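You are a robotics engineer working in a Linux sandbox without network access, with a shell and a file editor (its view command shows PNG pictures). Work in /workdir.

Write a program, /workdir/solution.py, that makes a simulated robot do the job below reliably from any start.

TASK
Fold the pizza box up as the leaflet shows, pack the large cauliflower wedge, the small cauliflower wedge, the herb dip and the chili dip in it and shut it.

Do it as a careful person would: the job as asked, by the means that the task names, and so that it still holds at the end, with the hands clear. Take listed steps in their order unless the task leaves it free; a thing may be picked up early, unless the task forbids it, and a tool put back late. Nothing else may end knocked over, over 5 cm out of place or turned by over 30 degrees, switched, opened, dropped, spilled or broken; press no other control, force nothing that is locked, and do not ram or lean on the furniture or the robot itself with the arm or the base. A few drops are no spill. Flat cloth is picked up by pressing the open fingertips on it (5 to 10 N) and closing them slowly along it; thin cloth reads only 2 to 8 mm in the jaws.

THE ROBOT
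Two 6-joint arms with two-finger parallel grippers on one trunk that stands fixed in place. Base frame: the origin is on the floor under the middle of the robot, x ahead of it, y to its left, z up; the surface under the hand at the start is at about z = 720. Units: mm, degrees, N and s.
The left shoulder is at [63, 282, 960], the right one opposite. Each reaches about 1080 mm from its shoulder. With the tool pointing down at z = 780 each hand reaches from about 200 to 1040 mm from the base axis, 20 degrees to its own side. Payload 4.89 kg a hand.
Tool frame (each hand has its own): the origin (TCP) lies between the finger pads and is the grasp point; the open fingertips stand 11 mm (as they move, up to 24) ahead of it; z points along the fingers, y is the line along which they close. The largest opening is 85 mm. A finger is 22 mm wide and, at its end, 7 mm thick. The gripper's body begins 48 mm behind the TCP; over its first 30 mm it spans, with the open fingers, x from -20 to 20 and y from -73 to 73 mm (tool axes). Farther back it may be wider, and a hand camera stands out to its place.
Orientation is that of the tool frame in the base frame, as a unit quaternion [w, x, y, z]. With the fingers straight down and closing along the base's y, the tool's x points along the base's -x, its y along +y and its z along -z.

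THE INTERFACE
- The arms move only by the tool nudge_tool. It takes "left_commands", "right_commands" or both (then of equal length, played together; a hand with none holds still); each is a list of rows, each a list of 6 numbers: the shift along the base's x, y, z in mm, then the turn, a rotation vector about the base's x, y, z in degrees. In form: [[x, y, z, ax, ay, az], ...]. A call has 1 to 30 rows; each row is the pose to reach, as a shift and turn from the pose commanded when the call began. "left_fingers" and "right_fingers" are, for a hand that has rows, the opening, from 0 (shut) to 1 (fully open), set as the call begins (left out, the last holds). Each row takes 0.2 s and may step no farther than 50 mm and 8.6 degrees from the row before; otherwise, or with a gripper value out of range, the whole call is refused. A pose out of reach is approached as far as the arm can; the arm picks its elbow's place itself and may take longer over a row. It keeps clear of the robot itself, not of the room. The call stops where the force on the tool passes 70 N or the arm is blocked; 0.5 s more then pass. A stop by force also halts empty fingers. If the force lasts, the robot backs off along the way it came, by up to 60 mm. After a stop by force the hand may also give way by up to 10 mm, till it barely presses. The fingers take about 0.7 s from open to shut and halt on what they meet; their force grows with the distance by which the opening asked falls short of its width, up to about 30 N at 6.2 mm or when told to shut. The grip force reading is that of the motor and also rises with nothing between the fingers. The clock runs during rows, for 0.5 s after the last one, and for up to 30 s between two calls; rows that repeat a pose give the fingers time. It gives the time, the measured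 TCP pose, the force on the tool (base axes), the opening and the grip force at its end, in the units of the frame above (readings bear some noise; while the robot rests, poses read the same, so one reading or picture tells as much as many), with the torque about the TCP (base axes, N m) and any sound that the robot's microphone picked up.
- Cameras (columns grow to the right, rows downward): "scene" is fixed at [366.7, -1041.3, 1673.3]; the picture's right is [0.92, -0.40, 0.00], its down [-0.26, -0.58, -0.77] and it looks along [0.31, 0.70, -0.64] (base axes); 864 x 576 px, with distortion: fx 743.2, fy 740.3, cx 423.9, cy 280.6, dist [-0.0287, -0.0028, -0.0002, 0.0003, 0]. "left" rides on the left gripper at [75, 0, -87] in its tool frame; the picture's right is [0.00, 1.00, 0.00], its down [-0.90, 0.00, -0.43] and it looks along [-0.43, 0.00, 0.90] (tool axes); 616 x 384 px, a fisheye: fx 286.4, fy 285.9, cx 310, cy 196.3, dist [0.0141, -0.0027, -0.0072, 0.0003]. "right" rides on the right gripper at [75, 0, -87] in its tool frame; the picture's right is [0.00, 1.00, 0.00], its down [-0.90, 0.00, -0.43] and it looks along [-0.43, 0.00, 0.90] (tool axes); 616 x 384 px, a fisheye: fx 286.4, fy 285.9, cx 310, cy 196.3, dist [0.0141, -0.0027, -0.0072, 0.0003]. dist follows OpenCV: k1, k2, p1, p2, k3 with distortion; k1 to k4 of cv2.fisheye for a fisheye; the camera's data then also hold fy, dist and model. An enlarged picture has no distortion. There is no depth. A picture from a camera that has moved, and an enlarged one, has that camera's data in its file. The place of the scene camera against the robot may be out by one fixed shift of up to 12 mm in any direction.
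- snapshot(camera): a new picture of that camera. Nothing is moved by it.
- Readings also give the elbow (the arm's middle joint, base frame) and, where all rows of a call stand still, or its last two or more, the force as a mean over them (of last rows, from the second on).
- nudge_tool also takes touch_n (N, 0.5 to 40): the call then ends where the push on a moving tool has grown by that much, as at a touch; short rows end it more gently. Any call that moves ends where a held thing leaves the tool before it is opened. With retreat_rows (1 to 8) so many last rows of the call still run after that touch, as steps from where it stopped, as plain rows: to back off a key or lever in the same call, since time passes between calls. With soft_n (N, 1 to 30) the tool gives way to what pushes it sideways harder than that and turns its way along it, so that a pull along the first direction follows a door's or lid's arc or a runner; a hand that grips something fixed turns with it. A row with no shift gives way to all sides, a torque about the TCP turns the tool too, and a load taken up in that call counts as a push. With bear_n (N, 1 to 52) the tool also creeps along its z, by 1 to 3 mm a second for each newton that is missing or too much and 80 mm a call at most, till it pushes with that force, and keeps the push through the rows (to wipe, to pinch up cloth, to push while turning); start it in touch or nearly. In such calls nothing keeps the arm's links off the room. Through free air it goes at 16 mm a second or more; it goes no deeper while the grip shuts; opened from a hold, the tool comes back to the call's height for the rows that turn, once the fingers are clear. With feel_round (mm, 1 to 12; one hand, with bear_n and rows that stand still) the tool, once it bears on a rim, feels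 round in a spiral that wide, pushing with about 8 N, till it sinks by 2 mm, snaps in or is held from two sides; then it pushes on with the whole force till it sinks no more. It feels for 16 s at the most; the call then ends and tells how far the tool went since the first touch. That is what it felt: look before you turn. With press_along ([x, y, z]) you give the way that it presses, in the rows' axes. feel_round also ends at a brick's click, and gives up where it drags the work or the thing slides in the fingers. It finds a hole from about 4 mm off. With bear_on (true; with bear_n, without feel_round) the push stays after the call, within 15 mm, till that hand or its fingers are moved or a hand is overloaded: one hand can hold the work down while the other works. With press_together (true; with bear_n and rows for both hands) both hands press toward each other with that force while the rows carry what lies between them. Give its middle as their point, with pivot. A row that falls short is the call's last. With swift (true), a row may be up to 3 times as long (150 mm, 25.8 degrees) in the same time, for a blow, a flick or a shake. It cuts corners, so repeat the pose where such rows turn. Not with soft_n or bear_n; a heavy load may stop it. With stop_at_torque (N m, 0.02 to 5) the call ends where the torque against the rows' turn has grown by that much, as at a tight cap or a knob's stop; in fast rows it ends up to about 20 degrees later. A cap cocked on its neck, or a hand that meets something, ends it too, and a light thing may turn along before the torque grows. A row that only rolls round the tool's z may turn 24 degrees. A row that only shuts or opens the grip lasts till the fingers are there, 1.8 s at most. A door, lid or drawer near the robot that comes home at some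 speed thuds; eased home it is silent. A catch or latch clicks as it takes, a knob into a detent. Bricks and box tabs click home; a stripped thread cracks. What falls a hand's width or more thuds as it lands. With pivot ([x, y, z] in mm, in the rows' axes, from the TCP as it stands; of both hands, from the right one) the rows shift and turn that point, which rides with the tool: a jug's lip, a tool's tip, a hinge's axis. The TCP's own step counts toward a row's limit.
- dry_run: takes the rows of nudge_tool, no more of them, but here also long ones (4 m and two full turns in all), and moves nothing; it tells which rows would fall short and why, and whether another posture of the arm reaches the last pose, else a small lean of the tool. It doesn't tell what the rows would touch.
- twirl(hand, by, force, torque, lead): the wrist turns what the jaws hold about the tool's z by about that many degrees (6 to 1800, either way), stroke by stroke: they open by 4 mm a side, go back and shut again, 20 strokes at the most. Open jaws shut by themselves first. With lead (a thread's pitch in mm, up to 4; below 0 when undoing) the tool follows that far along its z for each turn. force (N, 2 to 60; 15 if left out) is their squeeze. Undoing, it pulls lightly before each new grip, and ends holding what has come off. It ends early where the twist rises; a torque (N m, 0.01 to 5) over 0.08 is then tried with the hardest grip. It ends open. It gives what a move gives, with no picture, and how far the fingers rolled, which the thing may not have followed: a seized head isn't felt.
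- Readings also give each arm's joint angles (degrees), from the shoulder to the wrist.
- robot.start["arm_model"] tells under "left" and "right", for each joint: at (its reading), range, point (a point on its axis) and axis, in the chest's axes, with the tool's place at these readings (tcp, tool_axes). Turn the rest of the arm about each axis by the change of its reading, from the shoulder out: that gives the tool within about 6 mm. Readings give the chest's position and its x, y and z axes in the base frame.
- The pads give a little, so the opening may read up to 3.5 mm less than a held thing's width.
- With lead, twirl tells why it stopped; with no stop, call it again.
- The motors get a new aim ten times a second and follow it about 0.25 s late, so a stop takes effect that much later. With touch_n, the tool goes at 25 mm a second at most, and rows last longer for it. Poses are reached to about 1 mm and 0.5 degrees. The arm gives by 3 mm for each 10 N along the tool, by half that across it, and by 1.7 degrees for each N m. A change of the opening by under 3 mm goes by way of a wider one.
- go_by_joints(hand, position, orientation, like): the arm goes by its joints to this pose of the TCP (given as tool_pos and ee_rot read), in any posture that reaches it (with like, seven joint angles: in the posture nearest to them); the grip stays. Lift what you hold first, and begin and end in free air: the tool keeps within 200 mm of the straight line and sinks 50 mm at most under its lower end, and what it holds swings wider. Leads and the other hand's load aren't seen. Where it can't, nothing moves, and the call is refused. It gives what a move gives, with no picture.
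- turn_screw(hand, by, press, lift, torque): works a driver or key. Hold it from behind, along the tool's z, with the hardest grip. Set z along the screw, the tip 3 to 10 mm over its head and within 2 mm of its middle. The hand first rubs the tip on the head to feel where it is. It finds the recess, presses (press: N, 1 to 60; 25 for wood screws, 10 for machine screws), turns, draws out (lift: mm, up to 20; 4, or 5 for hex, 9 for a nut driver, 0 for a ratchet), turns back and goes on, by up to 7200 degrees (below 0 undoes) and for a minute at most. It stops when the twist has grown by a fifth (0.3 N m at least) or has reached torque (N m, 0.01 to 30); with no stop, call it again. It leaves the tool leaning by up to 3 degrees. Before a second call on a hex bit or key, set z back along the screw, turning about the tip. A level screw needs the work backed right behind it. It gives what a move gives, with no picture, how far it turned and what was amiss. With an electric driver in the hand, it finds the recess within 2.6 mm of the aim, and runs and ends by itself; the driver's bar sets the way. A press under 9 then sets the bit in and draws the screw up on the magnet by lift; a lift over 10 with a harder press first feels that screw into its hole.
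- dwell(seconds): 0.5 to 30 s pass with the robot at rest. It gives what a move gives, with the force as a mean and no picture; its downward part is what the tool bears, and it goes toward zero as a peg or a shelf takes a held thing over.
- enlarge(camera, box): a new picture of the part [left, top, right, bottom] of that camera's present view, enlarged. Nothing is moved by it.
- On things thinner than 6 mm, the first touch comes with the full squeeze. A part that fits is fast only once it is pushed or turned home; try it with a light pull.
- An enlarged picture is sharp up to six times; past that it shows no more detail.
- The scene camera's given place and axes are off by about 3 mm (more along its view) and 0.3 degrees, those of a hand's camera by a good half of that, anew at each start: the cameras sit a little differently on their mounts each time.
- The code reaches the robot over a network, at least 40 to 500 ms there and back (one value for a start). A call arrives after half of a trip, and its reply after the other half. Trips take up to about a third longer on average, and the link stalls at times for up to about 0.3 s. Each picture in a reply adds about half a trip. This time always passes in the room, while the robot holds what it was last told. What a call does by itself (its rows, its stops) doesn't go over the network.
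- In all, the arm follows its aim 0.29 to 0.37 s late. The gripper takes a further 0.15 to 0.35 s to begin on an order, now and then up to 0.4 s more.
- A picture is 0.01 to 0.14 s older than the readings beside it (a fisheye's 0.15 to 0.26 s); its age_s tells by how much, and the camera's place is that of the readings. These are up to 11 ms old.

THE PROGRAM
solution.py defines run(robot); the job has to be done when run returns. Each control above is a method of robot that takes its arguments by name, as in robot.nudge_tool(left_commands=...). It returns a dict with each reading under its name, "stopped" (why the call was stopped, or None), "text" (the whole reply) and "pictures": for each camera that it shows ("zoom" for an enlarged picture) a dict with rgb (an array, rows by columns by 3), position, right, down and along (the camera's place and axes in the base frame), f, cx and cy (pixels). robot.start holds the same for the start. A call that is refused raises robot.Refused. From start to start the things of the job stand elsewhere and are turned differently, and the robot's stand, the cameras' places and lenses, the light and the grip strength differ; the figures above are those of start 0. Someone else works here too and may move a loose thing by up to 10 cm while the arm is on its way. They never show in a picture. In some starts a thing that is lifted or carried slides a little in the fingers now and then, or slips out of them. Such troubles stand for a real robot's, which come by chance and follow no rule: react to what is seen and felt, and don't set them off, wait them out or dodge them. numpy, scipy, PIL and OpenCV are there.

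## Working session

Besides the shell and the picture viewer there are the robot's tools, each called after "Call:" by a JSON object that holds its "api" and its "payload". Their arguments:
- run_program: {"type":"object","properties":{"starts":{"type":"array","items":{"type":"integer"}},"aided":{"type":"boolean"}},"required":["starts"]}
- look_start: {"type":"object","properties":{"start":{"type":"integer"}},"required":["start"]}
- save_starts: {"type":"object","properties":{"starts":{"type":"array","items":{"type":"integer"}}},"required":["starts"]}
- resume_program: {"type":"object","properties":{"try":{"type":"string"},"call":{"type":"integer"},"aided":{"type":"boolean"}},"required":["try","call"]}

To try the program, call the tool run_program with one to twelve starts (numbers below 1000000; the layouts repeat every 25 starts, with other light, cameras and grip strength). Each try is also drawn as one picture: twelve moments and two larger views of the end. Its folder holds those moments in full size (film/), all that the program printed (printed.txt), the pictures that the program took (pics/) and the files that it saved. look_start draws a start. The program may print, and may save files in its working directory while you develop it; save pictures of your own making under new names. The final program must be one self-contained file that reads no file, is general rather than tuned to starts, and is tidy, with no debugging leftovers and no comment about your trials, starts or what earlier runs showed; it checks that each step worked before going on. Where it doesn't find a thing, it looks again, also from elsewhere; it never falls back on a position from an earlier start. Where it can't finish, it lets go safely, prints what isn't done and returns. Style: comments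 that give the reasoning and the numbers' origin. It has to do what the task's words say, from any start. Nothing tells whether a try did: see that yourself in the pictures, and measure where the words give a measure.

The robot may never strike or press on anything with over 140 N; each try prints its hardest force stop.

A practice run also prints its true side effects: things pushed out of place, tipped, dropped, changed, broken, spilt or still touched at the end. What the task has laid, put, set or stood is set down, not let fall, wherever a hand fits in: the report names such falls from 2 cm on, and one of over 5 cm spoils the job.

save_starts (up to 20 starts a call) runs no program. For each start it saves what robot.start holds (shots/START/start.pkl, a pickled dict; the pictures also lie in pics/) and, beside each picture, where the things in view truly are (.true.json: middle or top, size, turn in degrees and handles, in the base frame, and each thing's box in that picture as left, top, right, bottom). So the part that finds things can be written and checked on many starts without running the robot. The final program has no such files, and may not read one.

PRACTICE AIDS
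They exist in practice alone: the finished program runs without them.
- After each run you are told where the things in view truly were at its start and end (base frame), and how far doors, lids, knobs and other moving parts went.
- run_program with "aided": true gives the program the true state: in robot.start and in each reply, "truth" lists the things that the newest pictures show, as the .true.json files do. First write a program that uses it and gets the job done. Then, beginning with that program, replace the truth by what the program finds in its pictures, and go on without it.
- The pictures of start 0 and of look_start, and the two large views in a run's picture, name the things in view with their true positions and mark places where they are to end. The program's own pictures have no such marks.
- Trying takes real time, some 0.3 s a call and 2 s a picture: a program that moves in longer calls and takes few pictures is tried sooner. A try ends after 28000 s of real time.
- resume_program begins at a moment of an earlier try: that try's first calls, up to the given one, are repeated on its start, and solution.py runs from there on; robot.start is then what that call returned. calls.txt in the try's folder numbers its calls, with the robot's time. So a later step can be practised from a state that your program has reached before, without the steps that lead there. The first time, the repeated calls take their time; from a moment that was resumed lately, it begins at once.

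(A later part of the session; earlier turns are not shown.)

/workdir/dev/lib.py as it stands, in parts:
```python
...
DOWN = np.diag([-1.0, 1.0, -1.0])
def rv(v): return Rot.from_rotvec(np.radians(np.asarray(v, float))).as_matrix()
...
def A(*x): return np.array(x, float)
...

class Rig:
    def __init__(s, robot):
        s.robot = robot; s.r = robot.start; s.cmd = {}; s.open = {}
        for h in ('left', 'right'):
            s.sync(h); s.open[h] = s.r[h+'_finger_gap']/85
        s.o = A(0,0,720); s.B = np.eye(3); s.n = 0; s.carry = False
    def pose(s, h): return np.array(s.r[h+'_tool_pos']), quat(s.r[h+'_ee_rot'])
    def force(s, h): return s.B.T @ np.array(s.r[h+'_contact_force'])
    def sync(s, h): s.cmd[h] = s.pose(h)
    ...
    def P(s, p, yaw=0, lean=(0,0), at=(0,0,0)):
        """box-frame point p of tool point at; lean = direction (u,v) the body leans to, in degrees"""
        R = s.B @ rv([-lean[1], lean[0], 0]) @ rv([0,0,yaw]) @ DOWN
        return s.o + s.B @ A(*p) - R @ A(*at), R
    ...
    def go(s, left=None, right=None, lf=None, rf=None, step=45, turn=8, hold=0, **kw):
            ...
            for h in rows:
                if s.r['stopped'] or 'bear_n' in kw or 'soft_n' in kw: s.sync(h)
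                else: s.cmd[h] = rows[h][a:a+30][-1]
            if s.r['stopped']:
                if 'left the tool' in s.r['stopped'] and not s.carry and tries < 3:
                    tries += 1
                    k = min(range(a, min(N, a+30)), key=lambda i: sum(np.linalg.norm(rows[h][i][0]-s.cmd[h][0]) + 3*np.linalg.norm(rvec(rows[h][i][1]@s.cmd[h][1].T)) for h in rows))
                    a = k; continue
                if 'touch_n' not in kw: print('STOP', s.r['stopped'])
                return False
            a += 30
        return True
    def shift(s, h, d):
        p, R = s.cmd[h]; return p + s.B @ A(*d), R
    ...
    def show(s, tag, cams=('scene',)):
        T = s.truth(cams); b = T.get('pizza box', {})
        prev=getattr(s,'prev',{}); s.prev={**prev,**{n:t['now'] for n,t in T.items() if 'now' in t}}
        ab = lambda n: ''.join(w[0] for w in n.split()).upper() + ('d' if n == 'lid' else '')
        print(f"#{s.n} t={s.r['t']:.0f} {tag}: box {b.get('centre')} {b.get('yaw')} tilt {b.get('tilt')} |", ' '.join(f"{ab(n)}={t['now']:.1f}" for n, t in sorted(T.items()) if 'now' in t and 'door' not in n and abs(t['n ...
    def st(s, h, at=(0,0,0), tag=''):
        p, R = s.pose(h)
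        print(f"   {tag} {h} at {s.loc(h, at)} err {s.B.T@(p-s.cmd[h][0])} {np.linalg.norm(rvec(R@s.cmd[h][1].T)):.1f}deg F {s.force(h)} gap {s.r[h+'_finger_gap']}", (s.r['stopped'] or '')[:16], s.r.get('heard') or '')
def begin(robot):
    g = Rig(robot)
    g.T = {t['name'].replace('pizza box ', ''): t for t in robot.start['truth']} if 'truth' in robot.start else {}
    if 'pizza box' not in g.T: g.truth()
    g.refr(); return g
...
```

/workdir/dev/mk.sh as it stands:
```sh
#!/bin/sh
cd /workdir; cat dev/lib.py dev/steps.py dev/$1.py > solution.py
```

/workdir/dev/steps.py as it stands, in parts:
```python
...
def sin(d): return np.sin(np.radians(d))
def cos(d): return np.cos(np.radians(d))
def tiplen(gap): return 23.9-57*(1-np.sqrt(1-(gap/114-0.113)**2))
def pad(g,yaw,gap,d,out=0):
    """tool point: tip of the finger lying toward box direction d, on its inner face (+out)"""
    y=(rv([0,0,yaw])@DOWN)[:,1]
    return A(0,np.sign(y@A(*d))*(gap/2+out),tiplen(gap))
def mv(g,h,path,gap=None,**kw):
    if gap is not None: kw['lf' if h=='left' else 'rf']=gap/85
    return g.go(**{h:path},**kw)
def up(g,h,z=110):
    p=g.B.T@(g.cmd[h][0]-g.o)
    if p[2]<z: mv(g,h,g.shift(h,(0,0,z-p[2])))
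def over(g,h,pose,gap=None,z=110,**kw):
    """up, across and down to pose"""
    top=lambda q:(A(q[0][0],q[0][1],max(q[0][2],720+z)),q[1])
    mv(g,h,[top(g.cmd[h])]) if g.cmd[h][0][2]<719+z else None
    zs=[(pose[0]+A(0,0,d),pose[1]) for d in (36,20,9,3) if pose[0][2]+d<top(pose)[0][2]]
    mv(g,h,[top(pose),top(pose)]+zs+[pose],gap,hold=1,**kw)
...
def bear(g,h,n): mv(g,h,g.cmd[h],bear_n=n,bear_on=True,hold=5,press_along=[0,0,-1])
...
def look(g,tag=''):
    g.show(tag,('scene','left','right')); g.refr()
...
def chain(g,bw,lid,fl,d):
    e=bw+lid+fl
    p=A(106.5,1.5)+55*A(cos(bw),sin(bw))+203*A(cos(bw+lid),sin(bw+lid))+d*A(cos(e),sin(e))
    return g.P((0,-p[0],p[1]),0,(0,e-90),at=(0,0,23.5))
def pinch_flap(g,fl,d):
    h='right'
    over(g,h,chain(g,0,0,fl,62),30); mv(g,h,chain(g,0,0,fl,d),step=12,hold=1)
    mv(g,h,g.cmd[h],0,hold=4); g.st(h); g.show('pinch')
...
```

View /workdir/pics/a.png

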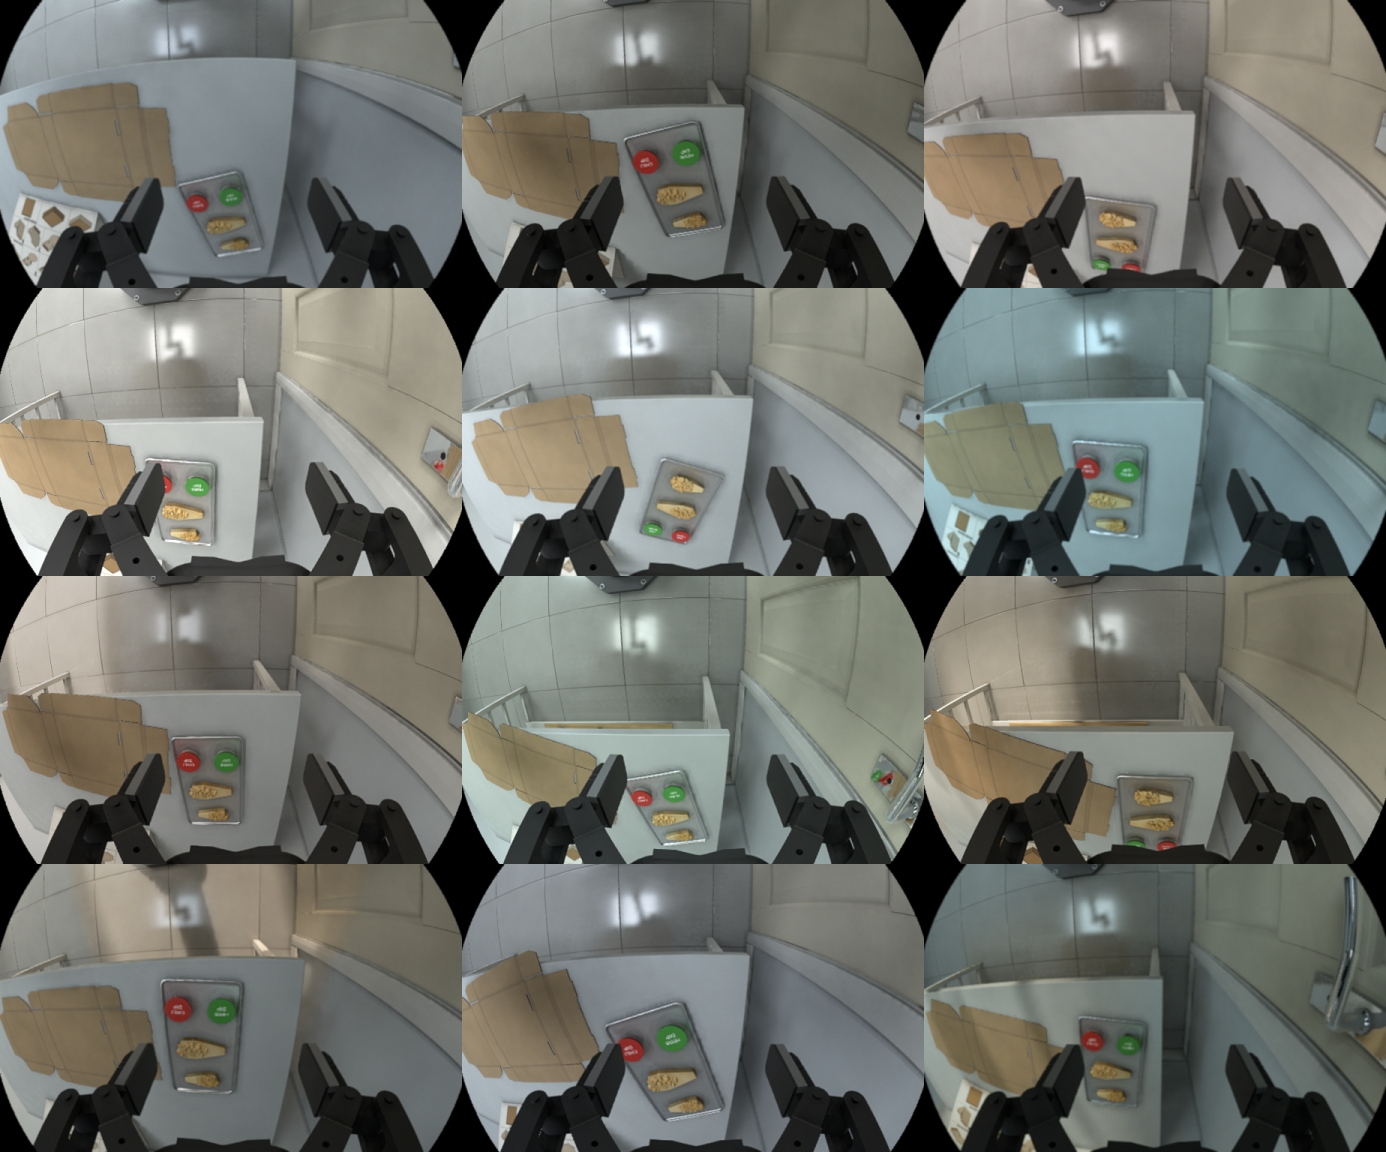

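```bash
cd /workdir && cat >> dev/steps.py <<'E'
def hold_front(g,n=22):
    h='left'; at=(0,0,tiplen(55))
    over(g,h,g.P((12,103,70),-90,(0,25),at=at),55)
    mv(g,h,g.shift(h,(0,0,-20)),touch_n=3,step=3); g.st(h,at)
    bear(g,h,n)
def lid_pt(bw,lid,s,off=1.5):
    e=bw+lid
    p=A(106.5,1.5)+55*A(cos(bw),sin(bw))+s*A(cos(e),sin(e))+off*A(sin(e),-cos(e))
    return A(-p[0],p[1])
def strad(g,lam,upper=None,lower=(-108.5,45)):
    y=A(cos(lam),sin(lam))
    m=A(*lower)+42.5*y if upper is None else A(*upper)-42.5*y
    return g.P((0,*m),0,(0,-lam),at=(0,0,tiplen(85)))
def lid_raise(g):
    h='right'
    pinch_flap(g,60,27)
    way=[chain(g,b,l,f,27) for b,l,f in ((0,0,60),(3,6,56),(10,11,52),(20,12,50),(35,10,48),(50,8,47),(65,6,46),(77,5,46),(86,4,46))]
    mv(g,h,way[1:],hold=3); g.st(h); g.show('up')
    g.robot.dwell(seconds=5)
    mv(g,h,[way[-3],chain(g,48,0,57,27)],hold=2); g.st(h); g.show('rest')
    mv(g,h,g.cmd[h],40,hold=4); mv(g,h,chain(g,48,0,57,85),step=15); g.show('free')
def lid_push(g):
    h='right'
    mv(g,h,[g.P((0,-360,330),0,(0,-10)),g.P((0,-400,220),0,(0,-50)),strad(g,60,lid_pt(25,0,215)),strad(g,60,lid_pt(30,0,183,8))],85,hold=1); g.st(h); g.show('behind')
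    mv(g,h,[strad(g,60,lid_pt(b,l,s,o)) for b,l,s,o in ((42,0,183,8),(52,6,183,7),(62,12,175,6))],step=25); g.st(h); g.show('62')
    mv(g,h,[strad(g,60,lid_pt(b,l,s,o)) for b,l,s,o in ((72,18,140,5),(80,20,105,3))]+[strad(g,62,lower=(-118,48)),strad(g,60)],step=20); g.st(h); g.show('90')
    mv(g,h,strad(g,45),turn=4,hold=2); g.st(h); g.show('45')
def tuck(g):
    h='left'; at=pad(g,-90,0,(0,-1,0)); 
    T=lambda v,z:g.P((0,v,z),-90,(0,10),at=(-11,0,tiplen(55)))
    mv(g,h,g.shift(h,(0,2,12)),step=6); mv(g,h,[g.shift(h,(0,30,0)),T(140,66)],step=20); g.st('right'); g.show('let go')
    mv(g,'right',strad(g,25),turn=4,hold=2); g.st('right'); g.show('25')
    mv(g,h,T(93,65),step=8,hold=2); g.st(h); g.st('right'); g.show('tuck')
    mv(g,'right',strad(g,14),turn=2,hold=2); g.st(h); g.st('right'); g.show('14')
    mv(g,h,T(125,68),step=10); g.show('free')
    over(g,h,g.P((0,75,100),-90,(0,10),at=(0,0,tiplen(55))),z=125)
    mv(g,h,g.shift(h,(0,0,-42.5)),touch_n=12,step=5); g.st(h,(0,0,tiplen(55))); g.st('right'); g.show('home')
    g.robot.dwell(seconds=6)
    mv(g,'right',g.shift('right',(0,-10,40)),step=10); g.show('R off')
    mv(g,h,g.shift(h,(0,0,40)),step=10); g.show('L off')
    up(g,'right',200); up(g,'left',200)
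    g.robot.dwell(seconds=30); look(g,'30s')
E
cat > dev/e2.py <<'E'
def run(robot):
    g = begin(robot); look(g)
    hold_front(g); look(g,'held')
    lid_raise(g); lid_push(g); tuck(g)
    print('done')
E
dev/mk.sh e2
```

```text
(no output)
```

Call:
{"api": "resume_program", "payload": {"try": "042_start8", "call": 254, "aided": true}}

```text
start 8: the program ran to its end; ended at 599 s after 56 calls; force stops 1, the hardest at 76 N; side effects: none; picture: runs/043_start8/film.png
truly, at the start (base frame, mm): pizza box middle [807.0, 50.0, 721.0], turned 164.0 degrees; large cauliflower wedge middle [875.0, 363.0, 734.0], turned 87.0 degrees; pizza box inside top [807.0, 48.0, 723.0], turned 164.0 degrees; small cauliflower wedge middle [787.0, 369.0, 734.0], turned -93.0 degrees; herb dip middle [968.0, 319.0, 734.0], turned 87.0 degrees; chili dip middle [972.0, 400.0, 734.0], turned 87.0 degrees; pizza box right lid wing middle [620.0, -174.0, 721.0], turned to 0.0 degrees (shut 90.0, open 0.0); pizza box right back ear middle [647.0, -42.0, 721.0], turned to 0.0 degrees (shut 90.0, open 0.0); pizza box right front ear middle [720.0, 213.0, 721.0], turned to -0.0 degrees (shut 90.0, open 0.0); door lever middle [539.0, 722.0, 1021.0], turned to -0.0 degrees (shut 0.0, open 40.0); pizza box lid middle [735.0, -203.0, 721.0], turned to 0.0 degrees (shut 90.0, open 0.0); pizza box back wall middle [771.0, -79.0, 721.0], turned to -0.0 degrees (shut 90.0, open 0.0); pizza box right side middle [683.0, 85.0, 721.0], turned to 0.0 degrees (shut 90.0, open 0.0); pizza box lid flap middle [701.0, -323.0, 721.0], turned to 0.0 degrees (shut 90.0, open 0.0); small sheet pan middle [880.0, 364.0, 725.0], turned 87.0 degrees; pizza box inner wall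 middle [861.0, 238.0, 721.0], turned to -0.0 degrees (shut 90.0, open 0.0)
truly, at the end (base frame, mm): pizza box middle [720.0, 226.0, 721.0], turned 177.0 degrees; large cauliflower wedge middle [882.0, 397.0, 734.0], turned 81.0 degrees; pizza box inside top [720.0, 224.0, 723.0], turned 177.0 degrees; small cauliflower wedge middle [795.0, 412.0, 734.0], turned -99.0 degrees; herb dip middle [969.0, 342.0, 734.0], turned 81.0 degrees; pizza box lid flap middle [703.0, -146.0, 751.0], turned to 63.9 degrees (shut 90.0, open 0.0); pizza box back wall middle [714.0, 94.0, 732.0], turned to 21.2 degrees (shut 90.0, open 0.0); pizza box left back ear middle [787.0, 117.0, 749.0], turned to 85.4 degrees (shut 90.0, open 0.0); pizza box right back ear middle [643.0, 125.0, 749.0], turned to 87.7 degrees (shut 90.0, open 0.0); pizza box lid middle [708.0, -33.0, 736.0], turned to -24.1 degrees (shut 90.0, open 0.0); pizza box left lid wing middle [803.0, -43.0, 758.0], turned to 94.1 degrees (shut 90.0, open 0.0); pizza box right lid wing middle [611.0, -34.0, 758.0], turned to 91.7 degrees (shut 90.0, open 0.0); pizza box left side middle [822.0, 221.0, 749.0], turned to 89.6 degrees (shut 90.0, open 0.0); pizza box right side middle [619.0, 231.0, 749.0], turned to 90.7 degrees (shut 90.0, open 0.0); pizza box wall top middle [725.0, 329.0, 776.0], turned to 92.9 degrees (shut 90.0, open 0.0); pizza box inner wall middle [725.0, 325.0, 749.0], turned to 86.4 degrees (shut 90.0, open 0.0)
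truly, parts that move: pizza box right lid wing turns from 90 (shut) to 0 (open) degrees: 0 at the start, 0 to 154.8 on the way, 91.7 at the end; pizza box right back ear turns from 90 (shut) to 0 (open) degrees: 0 at the start, 0 to 90 on the way, 87.7 at the end; pizza box right front ear turns from 90 (shut) to 0 (open) degrees: -0 at the start, -0 to -0 on the way, -0 at the end; door lever turns from 0 (shut) to 40 (open) degrees: -0 at the start, -0 to -0 on the way, -0 at the end; pizza box lid turns from 90 (shut) to 0 (open) degrees: 0 at the start, -26 to 14.2 on the way, -24.1 at the end; pizza box back wall turns from 90 (shut) to 0 (open) degrees: -0 at the start, -0.2 to 90.4 on the way, 21.2 at the end; pizza box right side turns from 90 (shut) to 0 (open) degrees: 0 at the start, 0 to 91.4 on the way, 90.7 at the end; pizza box lid flap turns from 90 (shut) to 0 (open) degrees: 0 at the start, 0 to 106.6 on the way, 63.9 at the end
 up: box [709.0, -32.0, 721.0] 178.0 tilt 0 | BW=80.1 Ld=11.3 LF=45.0
    right at [  -0.3 -266.1  242.3] err [-0.3 -0.   0.3] 1.0deg F [ 0.3  0.3 -0.1] gap 2.8  
#18 t=513 rest: box [710.0, -32.0, 722.0] 178.0 tilt 0 | LBE=86.4 Ld=5.1 LF=56.3
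#21 t=518 free: box [710.0, -32.0, 721.0] 178.0 tilt 0 | LBE=85.5
    right at [   0.1 -347.3   81.1] err [ 0.1  0.1 -1.2] 0.2deg F [0.3 0.6 0. ] gap 85.2  
#23 t=522 behind: box [710.0, -32.0, 721.0] 178.0 tilt 0 | BW=16.1 Ld=0.2
    right at [   0.4 -222.2  189. ] err [ 0.4 -5.1  3.7] 1.5deg F [ -0.8 -11.   10.3] gap 85.3  
#25 t=525 62: box [711.0, -32.0, 721.0] 178.0 tilt 0 | BW=58.3 LBE=87.6 Ld=-13.2 LF=90.7
STOP stopped in row 6 (right hand): the force on the tool passed its limit at 76 N (the readings are from after the stop); the commanded pose is now the measured one
    right at [   3.3 -178.7  182.4] err [0. 0. 0.] 0.0deg F [-0.5  0.5  1.7] gap 84.9 stopped in row 6 
#27 t=528 90: box [715.0, 105.0, 721.0] 179.0 tilt 0 | BW=42.8 LBE=86.2 Ld=-18.2 LF=65.5
    right at [  0.5 -87.1  80.7] err [ 0.5 -0.9 -2.2] 0.8deg F [-0.8 -1.1 -0.1] gap 84.9  
#29 t=531 45: box [720.0, 224.0, 721.0] 178.0 tilt 0 | BW=26.3 LBE=85.5 Ld=-26.0 LF=68.5
    right at [  0.6 -87.4  80.7] err [ 0.6 -1.2 -2.2] 0.8deg F [ 0.5 -0.2 -0.3] gap 84.9  
#32 t=535 let go: box [720.0, 225.0, 721.0] 178.0 tilt 0 | LF=66.0
    right at [  1.4 -77.1  71.8] err [ 1.4 -2.4 -1.2] 0.7deg F [-0.7 -0.7 -0.2] gap 84.9  
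#34 t=538 25: box [720.0, 225.0, 721.0] 178.0 tilt 0 | LF=64.9
    left at [  3.  119.3  82.4] err [ 3.  12.  -0.3] 1.8deg F [-0.3  0.7 -0.1] gap 54.7  
    right at [  1.3 -77.2  71.7] err [ 1.3 -2.6 -1.3] 0.8deg F [ 0.2 -0.6 -0.8] gap 84.9  
#36 t=541 tuck: box [720.0, 225.0, 721.0] 178.0 tilt 0 | 
    left at [  3.  119.4  82.5] err [ 3.  12.1 -0.2] 1.8deg F [ 1.  -1.   0.6] gap 54.7  
    right at [  0.7 -71.9  64. ] err [ 0.7 -2.  -2. ] 0.8deg F [-0.3 -1.3 -0.2] gap 84.9  
#38 t=544 14: box [720.0, 225.0, 721.0] 178.0 tilt 0 | LF=70.4
#40 t=546 free: box [720.0, 225.0, 721.0] 178.0 tilt 0 | 
    left at [ 3.5 88.  56.8] err [ 3.1 12.5 -0.7] 1.8deg F [-0.4 -0.  -0.7] gap 54.7  
    right at [  0.8 -71.6  64. ] err [ 0.8 -1.7 -2. ] 0.8deg F [ 0.  -0.4  0. ] gap 84.9  
#44 t=552 home: box [720.0, 226.0, 721.0] 177.0 tilt 0 | LF=69.3
#46 t=562 R off: box [720.0, 226.0, 721.0] 177.0 tilt 0 | BW=21.2 Ld=-24.1 LF=63.9
#48 t=564 L off: box [720.0, 226.0, 721.0] 177.0 tilt 0 | 
#53 t=567 30s: box [720.0, 226.0, 721.0] 177.0 tilt 0 | 
done
```

```bash
cd /workdir && head -16 runs/043_start8/printed.txt | cut -c1-200; cat runs/043_start8/calls.txt | sed -n 254,282p | tr '\n' ';'
```

```text
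#3 t=481 : box [710.0, -32.0, 721.0] 178.0 tilt 0 | FW=89.5 IW=85.7 LBE=85.4 LFE=89.6 LLW=94.3 LS=89.7 LF=61.9 RLW=91.8 RS=91.2 WT=93.5
    left at [ 11.3 101.4  59.8] err [0. 0. 0.] 0.0deg F [0.1 0.3 0.3] gap 54.8 stopped in row 6 
#9 t=490 held: box [710.0, -32.0, 722.0] 178.0 tilt 0 | RBE=87.7
    right at [  -1.4 -389.7   45.6] err [-1.4  0.1  0.4] 0.1deg F [ 0.  -0.9  0. ] gap 2.8  
#14 t=499 pinch: box [710.0, -32.0, 722.0] 178.0 tilt 0 | LF=60.1
    right at [ -0.9 -74.2 293.7] err [-0.9 -0.2 -0.7] 0.7deg F [1.2 0.1 2.3] gap 2.8  
#16 t=504 up: box [709.0, -32.0, 721.0] 178.0 tilt 0 | BW=80.1 Ld=11.3 LF=45.0
    right at [  -0.3 -266.1  242.3] err [-0.3 -0.   0.3] 1.0deg F [ 0.3  0.3 -0.1] gap 2.8  
#18 t=513 rest: box [710.0, -32.0, 722.0] 178.0 tilt 0 | LBE=86.4 Ld=5.1 LF=56.3
#21 t=518 free: box [710.0, -32.0, 721.0] 178.0 tilt 0 | LBE=85.5
    right at [   0.1 -347.3   81.1] err [ 0.1  0.1 -1.2] 0.2deg F [0.3 0.6 0. ] gap 85.2  
#23 t=522 behind: box [710.0, -32.0, 721.0] 178.0 tilt 0 | BW=16.1 Ld=0.2
    right at [   0.4 -222.2  189. ] err [ 0.4 -5.1  3.7] 1.5deg F [ -0.8 -11.   10.3] gap 85.3  
#25 t=525 62: box [711.0, -32.0, 721.0] 178.0 tilt 0 | BW=58.3 LBE=87.6 Ld=-13.2 LF=90.7
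STOP stopped in row 6 (right hand): the force on the tool passed its limit at 76 N (the readings are from after the stop); the commanded pose is now the measured one
    right at [   3.3 -178.7  182.4] err [0. 0. 0.] 0.0deg F [-0.5  0.5  1.7] gap 84.9 stopped in row 6 
254 481.2 s snapshot;255 481.7 s snapshot;256 482.2 s snapshot;257 482.7 s snapshot;258 485.4 s nudge_tool;259 487.4 s nudge_tool;260 489.5 s nudge_tool;261 489.8 s snapshot;262 490.3 s snapshot;263 490.8 s snapshot;264 492.1 s nudge_tool;265 495.0 s nudge_tool;266 496.7 s nudge_tool;267 499.2 s nudge_tool;268 499.5 s snapshot;269 504.0 s nudge_tool;270 504.3 s snapshot;271 510.2 s dwell;272 512.8 s nudge_tool;273 513.1 s snapshot;274 516.1 s nudge_tool;275 517.9 s nudge_tool;276 518.2 s snapshot;277 522.3 s nudge_tool;278 522.6 s snapshot;279 525.2 s nudge_tool;280 525.6 s snapshot;281 527.6 s nudge_tool;282 527.9 s snapshot;
```

View /workdir/runs/043_start8/film.png

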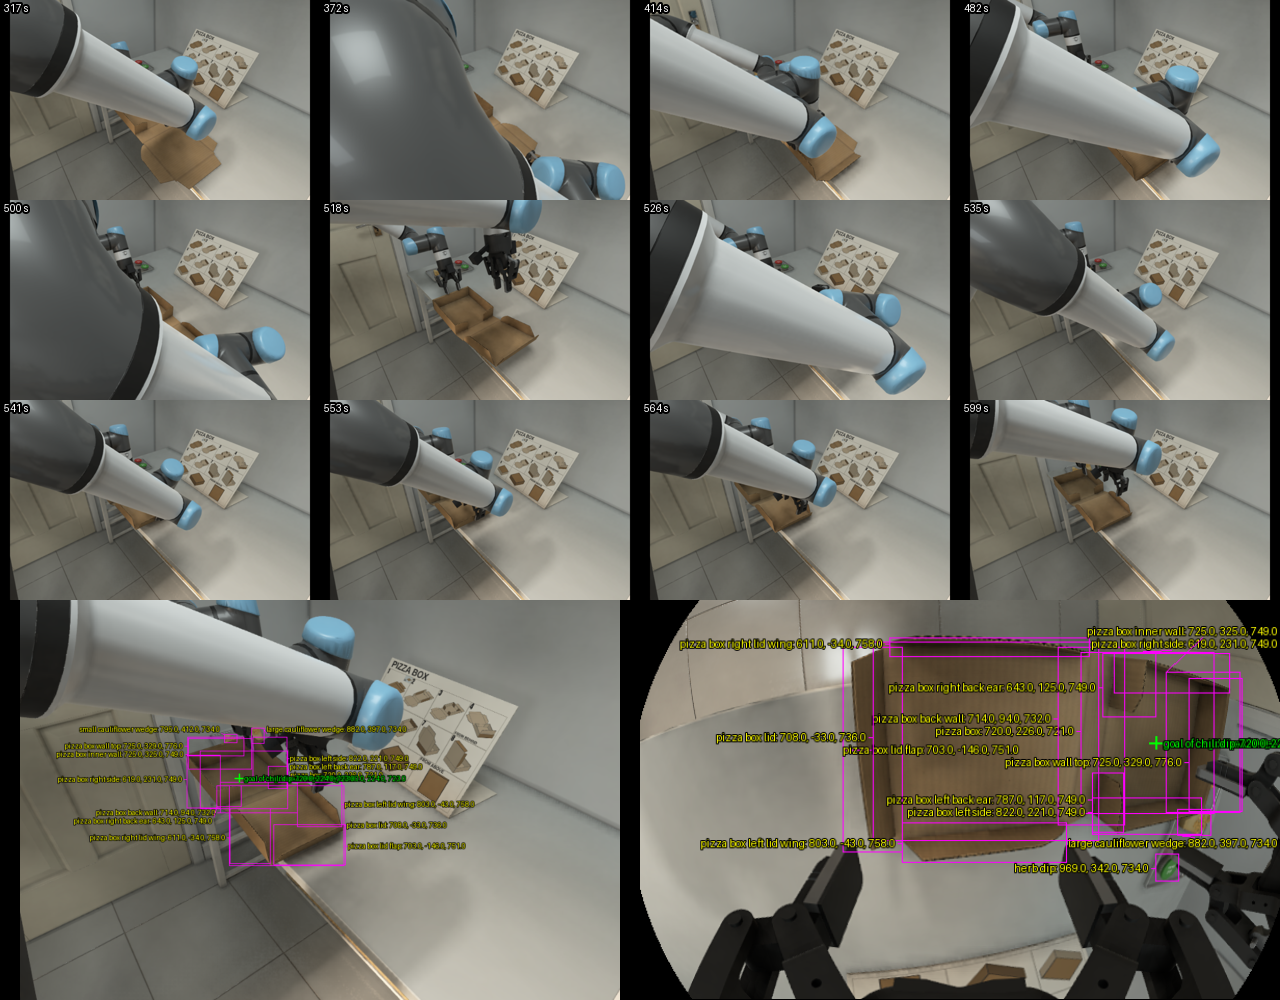

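```bash
cd /workdir && python3 - <<'E'
s=open('dev/steps.py').read()
a=s.index('def lid_raise'); b=s.index('def tuck')
s=s[:a]+'''def lid_raise(g):
    h='right'
    pinch_flap(g,60,27)
    way=[chain(g,b,l,f,27) for b,l,f in ((0,0,60),(3,6,56),(10,11,52),(20,12,50),(35,12,48),(50,12,47),(65,12,46),(77,12,46),(88,14,44))]
    mv(g,h,way[1:],hold=3); g.st(h); g.show('up')
    g.robot.dwell(seconds=5)
    mv(g,h,[way[-3],chain(g,45,4,55,27),chain(g,26,0,59,27)],hold=2); g.st(h); g.show('rest')
    mv(g,h,g.cmd[h],40,hold=4); mv(g,h,chain(g,26,0,59,85),step=15); g.show('free')
def lid_push(g):
    h='right'
    C=lambda p,lam=63:g.P((0,*p),0,(0,-lam),at=(0,7,23.5))
    mv(g,h,[C((-400,190),15),C((-420,120),45),C((-395,70)),C(lid_pt(10,0,178))],0,hold=1); g.st(h); g.show('behind')
    mv(g,h,[C(lid_pt(*q)) for q in ((20,0,178),(32,2,180),(45,6,180),(58,12,175))],step=25); g.st(h); g.show('58')
    mv(g,h,[C(lid_pt(*q)) for q in ((70,18,150),(78,22,110))],step=20); g.st(h); g.show('78')
    mv(g,h,strad(g,62,lid_pt(78,24,105,4)),85,step=12); g.st(h); g.show('open')
    mv(g,h,[strad(g,62,lower=(-118,48)),strad(g,60)],step=15); g.st(h); g.show('90')
    mv(g,h,strad(g,45),turn=4,hold=2); g.st(h); g.show('45')
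'''+s[b:]
open('dev/steps.py','w').write(s)
s=open('dev/lib.py').read()
s=s.replace("if 'touch_n' not in kw: print('STOP', s.r['stopped'])","if 'touch_n' not in kw: print('STOP', s.r['stopped']); raise Halt()")
s=s.replace("class Rig:","class Halt(Exception): pass\nclass Rig:")
open('dev/lib.py','w').write(s)
E
cat > dev/e2.py <<'E'
def run(robot):
    g = begin(robot); look(g)
    try: lid_raise(g); lid_push(g); tuck(g)
    except Halt: look(g,'halt')
    print('done')
E
dev/mk.sh e2
```

```text
(no output)
```

Call:
{"api": "resume_program", "payload": {"try": "043_start8", "call": 260, "aided": true}}

```text
start 8: the program ran to its end; ended at 607 s after 55 calls; force stops 0; side effects: none; picture: runs/044_start8/film.png
truly, at the start (base frame, mm): pizza box middle [807.0, 50.0, 721.0], turned 164.0 degrees; large cauliflower wedge middle [875.0, 363.0, 734.0], turned 87.0 degrees; pizza box inside top [807.0, 48.0, 723.0], turned 164.0 degrees; small cauliflower wedge middle [787.0, 369.0, 734.0], turned -93.0 degrees; herb dip middle [968.0, 319.0, 734.0], turned 87.0 degrees; chili dip middle [972.0, 400.0, 734.0], turned 87.0 degrees; pizza box right lid wing middle [620.0, -174.0, 721.0], turned to 0.0 degrees (shut 90.0, open 0.0); pizza box right back ear middle [647.0, -42.0, 721.0], turned to 0.0 degrees (shut 90.0, open 0.0); pizza box right front ear middle [720.0, 213.0, 721.0], turned to -0.0 degrees (shut 90.0, open 0.0); door lever middle [539.0, 722.0, 1021.0], turned to -0.0 degrees (shut 0.0, open 40.0); pizza box lid middle [735.0, -203.0, 721.0], turned to 0.0 degrees (shut 90.0, open 0.0); pizza box back wall middle [771.0, -79.0, 721.0], turned to -0.0 degrees (shut 90.0, open 0.0); pizza box right side middle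 [683.0, 85.0, 721.0], turned to 0.0 degrees (shut 90.0, open 0.0); pizza box lid flap middle [701.0, -323.0, 721.0], turned to 0.0 degrees (shut 90.0, open 0.0); small sheet pan middle [880.0, 364.0, 725.0], turned 87.0 degrees; pizza box inner wall middle [861.0, 238.0, 721.0], turned to -0.0 degrees (shut 90.0, open 0.0)
truly, at the end (base frame, mm): large cauliflower wedge middle [875.0, 363.0, 734.0], turned 87.0 degrees; small cauliflower wedge middle [787.0, 369.0, 734.0], turned -93.0 degrees; herb dip middle [968.0, 319.0, 734.0], turned 87.0 degrees; pizza box wall top middle [714.0, 82.0, 776.0], turned to 93.4 degrees (shut 90.0, open 0.0); pizza box lid middle [710.0, -28.0, 775.0], turned to 93.1 degrees (shut 90.0, open 0.0); pizza box lid flap middle [713.0, 74.0, 750.0], turned to 86.8 degrees (shut 90.0, open 0.0); pizza box back wall middle [707.0, -129.0, 749.0], turned to 87.8 degrees (shut 90.0, open 0.0); pizza box inner wall middle [714.0, 78.0, 749.0], turned to 85.8 degrees (shut 90.0, open 0.0); pizza box front wall middle [714.0, 85.0, 749.0], turned to 89.5 degrees (shut 90.0, open 0.0); pizza box left lid wing middle [806.0, -28.0, 753.0], turned to 93.6 degrees (shut 90.0, open 0.0); pizza box right lid wing middle [614.0, -22.0, 753.0], turned to 91.6 degrees (shut 90.0, open 0.0); pizza box left side middle [812.0, -25.0, 749.0], turned to 89.7 degrees (shut 90.0, open 0.0); pizza box right side middle [609.0, -18.0, 749.0], turned to 91.1 degrees (shut 90.0, open 0.0); small sheet pan middle [880.0, 364.0, 725.0], turned 87.0 degrees
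truly, parts that move: pizza box right lid wing turns from 90 (shut) to 0 (open) degrees: 0 at the start, 0 to 91.8 on the way, 91.6 at the end; pizza box right back ear turns from 90 (shut) to 0 (open) degrees: 0 at the start, 0 to 90 on the way, 89.5 at the end; pizza box right front ear turns from 90 (shut) to 0 (open) degrees: -0 at the start, -0 to -0 on the way, -0 at the end; door lever turns from 0 (shut) to 40 (open) degrees: -0 at the start, -0 to -0 on the way, -0 at the end; pizza box lid turns from 90 (shut) to 0 (open) degrees: 0 at the start, 0 to 93.1 on the way, 93.1 at the end; pizza box back wall turns from 90 (shut) to 0 (open) degrees: -0 at the start, -0 to 90.4 on the way, 87.8 at the end; pizza box right side turns from 90 (shut) to 0 (open) degrees: 0 at the start, 0 to 91.2 on the way, 91.1 at the end; pizza box lid flap turns from 90 (shut) to 0 (open) degrees: 0 at the start, 0 to 106.9 on the way, 86.8 at the end
 gap 2.7  
#12 t=514 rest: box [710.0, -34.0, 721.0] 178.0 tilt 0 | BW=20.5 Ld=7.9 LF=57.1
#15 t=519 free: box [710.0, -34.0, 721.0] 178.0 tilt 0 | Ld=6.1
    right at [  -0.7 -359.3   43.8] err [-0.7  1.  -1.1] 0.3deg F [-0.2  0.4  0.1] gap 0.0  
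#17 t=522 behind: box [711.0, -34.0, 721.0] 178.0 tilt 0 | 
    right at [  -1.1 -220.3  217.3] err [-1.1  0.8  0.8] 0.3deg F [ 0.1 -0.1 -0.8] gap 0.0  
#19 t=526 58: box [711.0, -34.0, 722.0] 178.0 tilt 0 | BW=58.5 LBE=87.6 Ld=11.6
    right at [  -0.6 -124.4  169. ] err [-0.6  0.   0.7] 0.3deg F [-0.1 -1.1  0.5] gap 0.0  
#21 t=529 78: box [711.0, -34.0, 722.0] 178.0 tilt 0 | BW=82.8 LBE=89.2 Ld=15.9 RBE=89.3
    right at [  -0.2 -129.1  126.1] err [-0.2  0.6 -0.4] 0.2deg F [-0.8 -0.4  0.5] gap 85.2  
#23 t=531 open: box [711.0, -34.0, 721.0] 178.0 tilt 0 | BW=84.0
    right at [  0.8 -97.4  87.6] err [ 0.8 -0.6  0.3] 0.4deg F [-0.6 -2.3  0.4] gap 85.2  
#25 t=533 90: box [711.0, -34.0, 722.0] 178.0 tilt 0 | BW=90.4 LBE=90.0 Ld=34.1
    right at [  0.  -86.6  83.1] err [ 0.  -0.3  0.2] 0.2deg F [ 0.9 -2.3  0.3] gap 85.8  
#27 t=536 45: box [711.0, -34.0, 722.0] 178.0 tilt 0 | Ld=50.7
    right at [  0.3 -86.3  83.2] err [ 0.3 -0.1  0.3] 0.2deg F [-0.6 -0.3  1.7] gap 85.2  
#31 t=541 let go: box [711.0, -32.0, 721.0] 178.0 tilt 0 | Ld=49.6
    right at [ -0.6 -75.   74.5] err [-0.6 -0.3  1.5] 0.4deg F [ 0.9 -0.2  1.4] gap 85.2  
#33 t=545 25: box [710.0, -26.0, 721.0] 178.0 tilt 0 | Ld=69.4
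    left at [ -0.5 108.1  81.8] err [-0.5  0.9 -0.9] 0.3deg F [ 1.   2.  -2.4] gap 54.7  
    right at [ -0.2 -75.7  78.5] err [-0.2 -1.   5.5] 1.1deg F [-2.4 -2.5  9.1] gap 86.3  
#35 t=548 tuck: box [710.0, -26.0, 721.0] 178.0 tilt 0 | BW=85.2 LBE=89.3 Ld=70.6 LF=90.3
    left at [ -0.8 107.5  82.9] err [-0.8  0.3  0.2] 0.3deg F [ 0.3  3.3 -2.8] gap 54.7  
    right at [  0.5 -69.2  70.3] err [0.5 0.7 4.3] 0.9deg F [-0.5 -1.5  7.5] gap 85.6  
#37 t=551 14: box [710.0, -26.0, 721.0] 178.0 tilt 0 | BW=86.8 Ld=81.6 LF=106.9
#39 t=553 free: box [710.0, -26.0, 721.0] 178.0 tilt 0 | Ld=84.0 LF=91.7
    left at [-0.2 75.2 57.4] err [-0.1  0.2 -0.1] 0.3deg F [-0.6  0.1 -0.3] gap 54.7  
    right at [ -0.4 -69.   66.3] err [-0.4  1.   0.3] 0.3deg F [ 0.4  0.5 -0.9] gap 85.0  
#43 t=560 home: box [710.0, -21.0, 721.0] 178.0 tilt 0 | BW=87.8 Ld=93.1 LF=86.8
#45 t=569 R off: box [710.0, -21.0, 721.0] 178.0 tilt 0 | 
#47 t=571 L off: box [710.0, -21.0, 721.0] 178.0 tilt 0 | 
#52 t=574 30s: box [710.0, -21.0, 721.0] 178.0 tilt 0 | 
done
```

```bash
cd /workdir
head -8 runs/044_start8/printed.txt | cut -c1-200
```

```text
#3 t=490 : box [710.0, -32.0, 722.0] 178.0 tilt 0 | FW=89.5 IW=85.7 LBE=85.4 LFE=89.6 LLW=94.3 LS=89.7 LF=61.9 RBE=87.7 RLW=91.8 RS=91.2 WT=93.5
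    right at [  -1.1 -389.2   45. ] err [-1.1  0.6 -0.2] 0.3deg F [ 0.1 -0.7 -0.5] gap 2.7  
#8 t=499 pinch: box [710.0, -32.0, 722.0] 178.0 tilt 0 | LF=60.2
    right at [ -0.7 -26.6 283.1] err [-0.7 -2.3 -0.2] 0.6deg F [ 5.7 -0.5  3.2] gap 2.7  
#10 t=504 up: box [709.0, -34.0, 722.0] 177.0 tilt 0 | BW=89.4 Ld=12.1 LF=44.8
    right at [  -0.7 -343.2  166.6] err [-0.7 -0.4  1.7] 1.1deg F [-0.5 -2.6  1.8] gap 2.7  
#12 t=514 rest: box [710.0, -34.0, 721.0] 178.0 tilt 0 | BW=20.5 Ld=7.9 LF=57.1
#15 t=519 free: box [710.0, -34.0, 721.0] 178.0 tilt 0 | Ld=6.1
```

View /workdir/runs/044_start8/film.png

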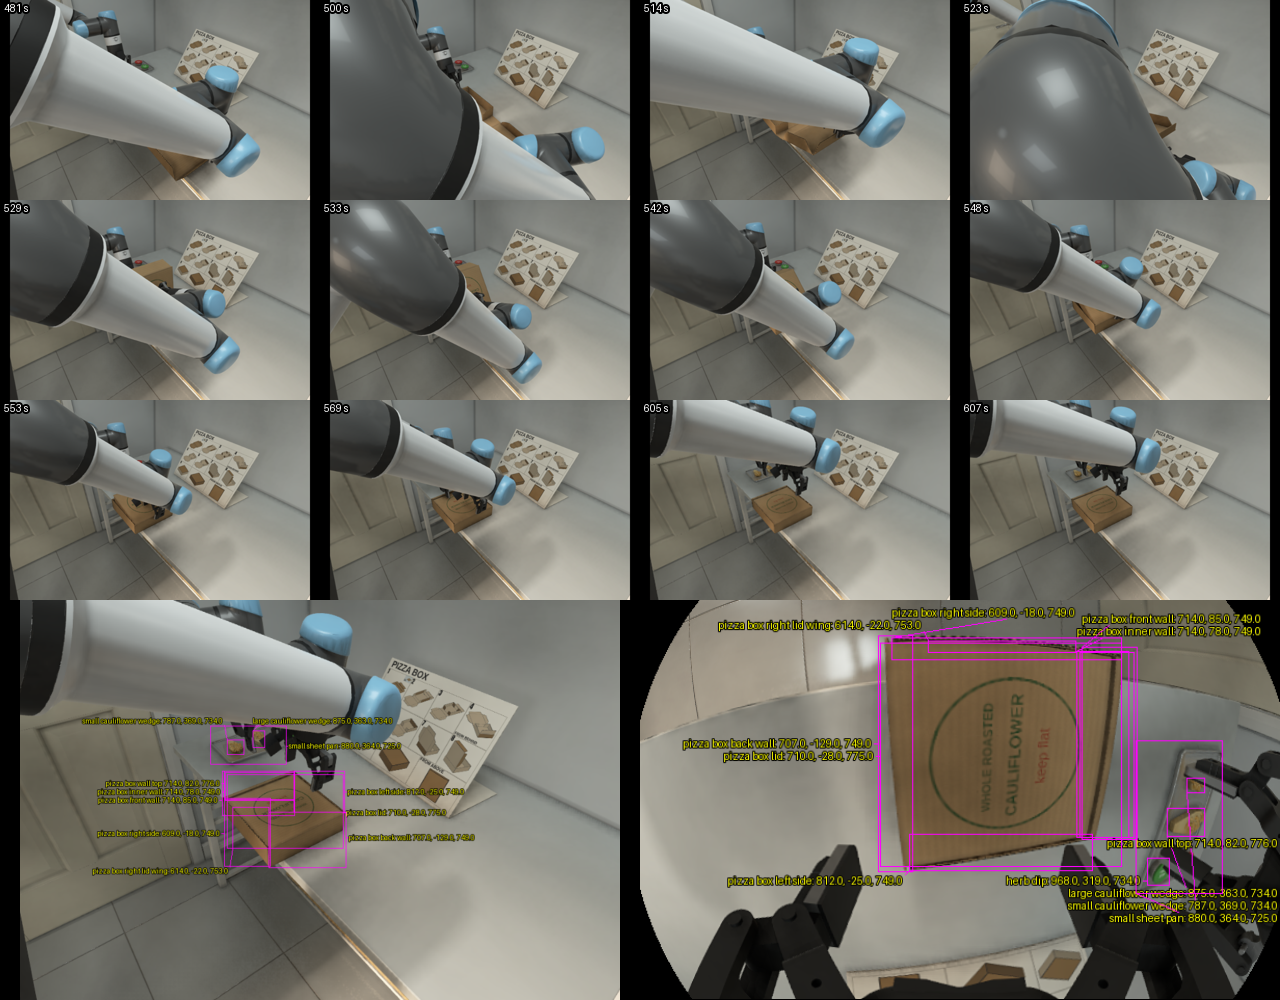

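```bash
cd /workdir && cat > dev/e2.py <<'E'
def W(p,yaw,lean=(0,0)): return A(*p), rv([-lean[1],lean[0],0])@rv([0,0,yaw])@DOWN
def run(robot):
    g = begin(robot); look(g)
    g.go(right=[g.shift('right',(0,0,100)),W((620,-480,950),45)],lf=1,rf=1)
    g.go(left=[g.shift('left',(0,0,100)),W((820,300,960),0)],lf=1,hold=1); robot.snapshot(camera='left')
    g.go(left=[W((875,363,820),-90)],hold=1); robot.snapshot(camera='left'); robot.enlarge(camera='left',box=[200,80,420,300])
    g.go(left=[W((790,363,820),-90)],hold=1); robot.snapshot(camera='left')
    g.go(left=[W((940,360,820),0,(-10,0))],hold=1); robot.snapshot(camera='left')
    g.go(left=[W((880,360,800),0,(-40,0))],hold=1); robot.enlarge(camera='left',box=[160,0,460,260])
    g.go(left=[W((740,-30,950),0)],hold=1); robot.snapshot(camera='left')
    g.go(left=[W((710,-60,950),-90)],hold=1); robot.snapshot(camera='left')
    for x,y in ((950,300),(960,300),(970,300),(980,300),(950,200),(940,200)):
        p,R=g.cmd['left']; print(x,y,robot.dry_run(left_commands=[[x-p[0],y-p[1],745-p[2],0,0,0]])['text'][:200])
    print('done')
E
dev/mk.sh e2
```

```text
(no output)
```

Call:
{"api": "resume_program", "payload": {"try": "042_start8", "call": 254, "aided": true}}

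```text
start 8: the program ran to its end; ended at 514 s after 25 calls; force stops 0; side effects: none; picture: runs/045_start8/film.png
truly, at the start (base frame, mm): pizza box middle [807.0, 50.0, 721.0], turned 164.0 degrees; large cauliflower wedge middle [875.0, 363.0, 734.0], turned 87.0 degrees; pizza box inside top [807.0, 48.0, 723.0], turned 164.0 degrees; small cauliflower wedge middle [787.0, 369.0, 734.0], turned -93.0 degrees; herb dip middle [968.0, 319.0, 734.0], turned 87.0 degrees; chili dip middle [972.0, 400.0, 734.0], turned 87.0 degrees; pizza box right lid wing middle [620.0, -174.0, 721.0], turned to 0.0 degrees (shut 90.0, open 0.0); pizza box right back ear middle [647.0, -42.0, 721.0], turned to 0.0 degrees (shut 90.0, open 0.0); pizza box right front ear middle [720.0, 213.0, 721.0], turned to -0.0 degrees (shut 90.0, open 0.0); door lever middle [539.0, 722.0, 1021.0], turned to -0.0 degrees (shut 0.0, open 40.0); pizza box lid middle [735.0, -203.0, 721.0], turned to 0.0 degrees (shut 90.0, open 0.0); pizza box back wall middle [771.0, -79.0, 721.0], turned to -0.0 degrees (shut 90.0, open 0.0); pizza box right side middle [683.0, 85.0, 721.0], turned to 0.0 degrees (shut 90.0, open 0.0); pizza box lid flap middle [701.0, -323.0, 721.0], turned to 0.0 degrees (shut 90.0, open 0.0); small sheet pan middle [880.0, 364.0, 725.0], turned 87.0 degrees; pizza box inner wall middle [861.0, 238.0, 721.0], turned to -0.0 degrees (shut 90.0, open 0.0)
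truly, at the end (base frame, mm): pizza box middle [710.0, -32.0, 721.0], turned 178.0 degrees; large cauliflower wedge middle [875.0, 363.0, 734.0], turned 87.0 degrees; pizza box inside top [710.0, -34.0, 723.0], turned 178.0 degrees; small cauliflower wedge middle [787.0, 369.0, 734.0], turned -93.0 degrees; herb dip middle [968.0, 319.0, 734.0], turned 87.0 degrees; chili dip middle [972.0, 400.0, 734.0], turned 87.0 degrees; pizza box wall top middle [713.0, 71.0, 776.0], turned to 93.5 degrees (shut 90.0, open 0.0); pizza box left side middle [811.0, -36.0, 749.0], turned to 89.7 degrees (shut 90.0, open 0.0); pizza box left back ear middle [778.0, -140.0, 749.0], turned to 85.4 degrees (shut 90.0, open 0.0); pizza box right side middle [609.0, -28.0, 749.0], turned to 91.2 degrees (shut 90.0, open 0.0); pizza box right back ear middle [634.0, -134.0, 748.0], turned to 87.7 degrees (shut 90.0, open 0.0); pizza box lid flap middle [695.0, -407.0, 742.0], turned to 61.9 degrees (shut 90.0, open 0.0); pizza box inner wall middle [713.0, 68.0, 749.0], turned to 85.7 degrees (shut 90.0, open 0.0); pizza box front wall middle [714.0, 75.0, 749.0], turned to 89.5 degrees (shut 90.0, open 0.0); pizza box back wall middle [705.0, -166.0, 721.0], turned to 0.0 degrees (shut 90.0, open 0.0); pizza box right lid wing middle [603.0, -295.0, 743.0], turned to 91.8 degrees (shut 90.0, open 0.0)
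truly, parts that move: pizza box right lid wing turns from 90 (shut) to 0 (open) degrees: 0 at the start, 0 to 91.8 on the way, 91.8 at the end; pizza box right back ear turns from 90 (shut) to 0 (open) degrees: 0 at the start, 0 to 87.7 on the way, 87.7 at the end; pizza box right front ear turns from 90 (shut) to 0 (open) degrees: -0 at the start, -0 to -0 on the way, -0 at the end; door lever turns from 0 (shut) to 40 (open) degrees: -0 at the start, -0 to -0 on the way, -0 at the end; pizza box lid turns from 90 (shut) to 0 (open) degrees: 0 at the start, 0 to 0 on the way, -0 at the end; pizza box back wall turns from 90 (shut) to 0 (open) degrees: -0 at the start, -0 to -0 on the way, 0 at the end; pizza box right side turns from 90 (shut) to 0 (open) degrees: 0 at the start, 0 to 91.2 on the way, 91.2 at the end; pizza box lid flap turns from 90 (shut) to 0 (open) degrees: 0 at the start, 0 to 61.9 on the way, 61.9 at the end
#3 t=481 : box [710.0, -32.0, 721.0] 178.0 tilt 0 | FW=89.5 IW=85.7 LFE=89.6 LLW=94.3 LS=89.7 LF=61.9 RLW=91.8 RS=91.2 WT=93.5
950 300 every row is in reach
960 300 every row is in reach
970 300 every row is in reach
980 300 every row is in reach
950 200 every row is in reach
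940 200 every row is in reach
done
```

```bash
cd /workdir && ls runs/045_start8/pics | grep png | tr '\n' ' '; cat > dev/sheet.py <<'E'
import sys,cv2,numpy as np
# sheet.py cols scale files...
cols=int(sys.argv[1]); s=float(sys.argv[2]); ims=[]
for f in sys.argv[3:]:
    i=cv2.imread(f); h,w=i.shape[:2]; k=min(616/w,384/h)*s
    i=cv2.resize(i,None,fx=k,fy=k,interpolation=cv2.INTER_AREA if k<1 else cv2.INTER_CUBIC)
    o=np.zeros((int(384*s)+1,int(616*s)+1,3),np.uint8); o[:i.shape[0],:i.shape[1]]=i
    cv2.putText(o,f.split('/')[-1][:-4],(3,14),0,0.5,(0,255,255),1); ims.append(o)
while len(ims)%cols: ims.append(ims[0]*0)
cv2.imwrite('/workdir/pics/a.png',np.vstack([np.hstack(ims[r:r+cols]) for r in range(0,len(ims),cols)]))
E
python3 dev/sheet.py 2 1 $(ls runs/045_start8/pics/*.png | tail -8)
```

```text
300_right.png 301_scene.png 302_left.png 303_right.png 306_left.png 308_left.png 309_zoom.png 311_left.png 313_left.png 315_zoom.png 318_left.png 320_left.png 
```

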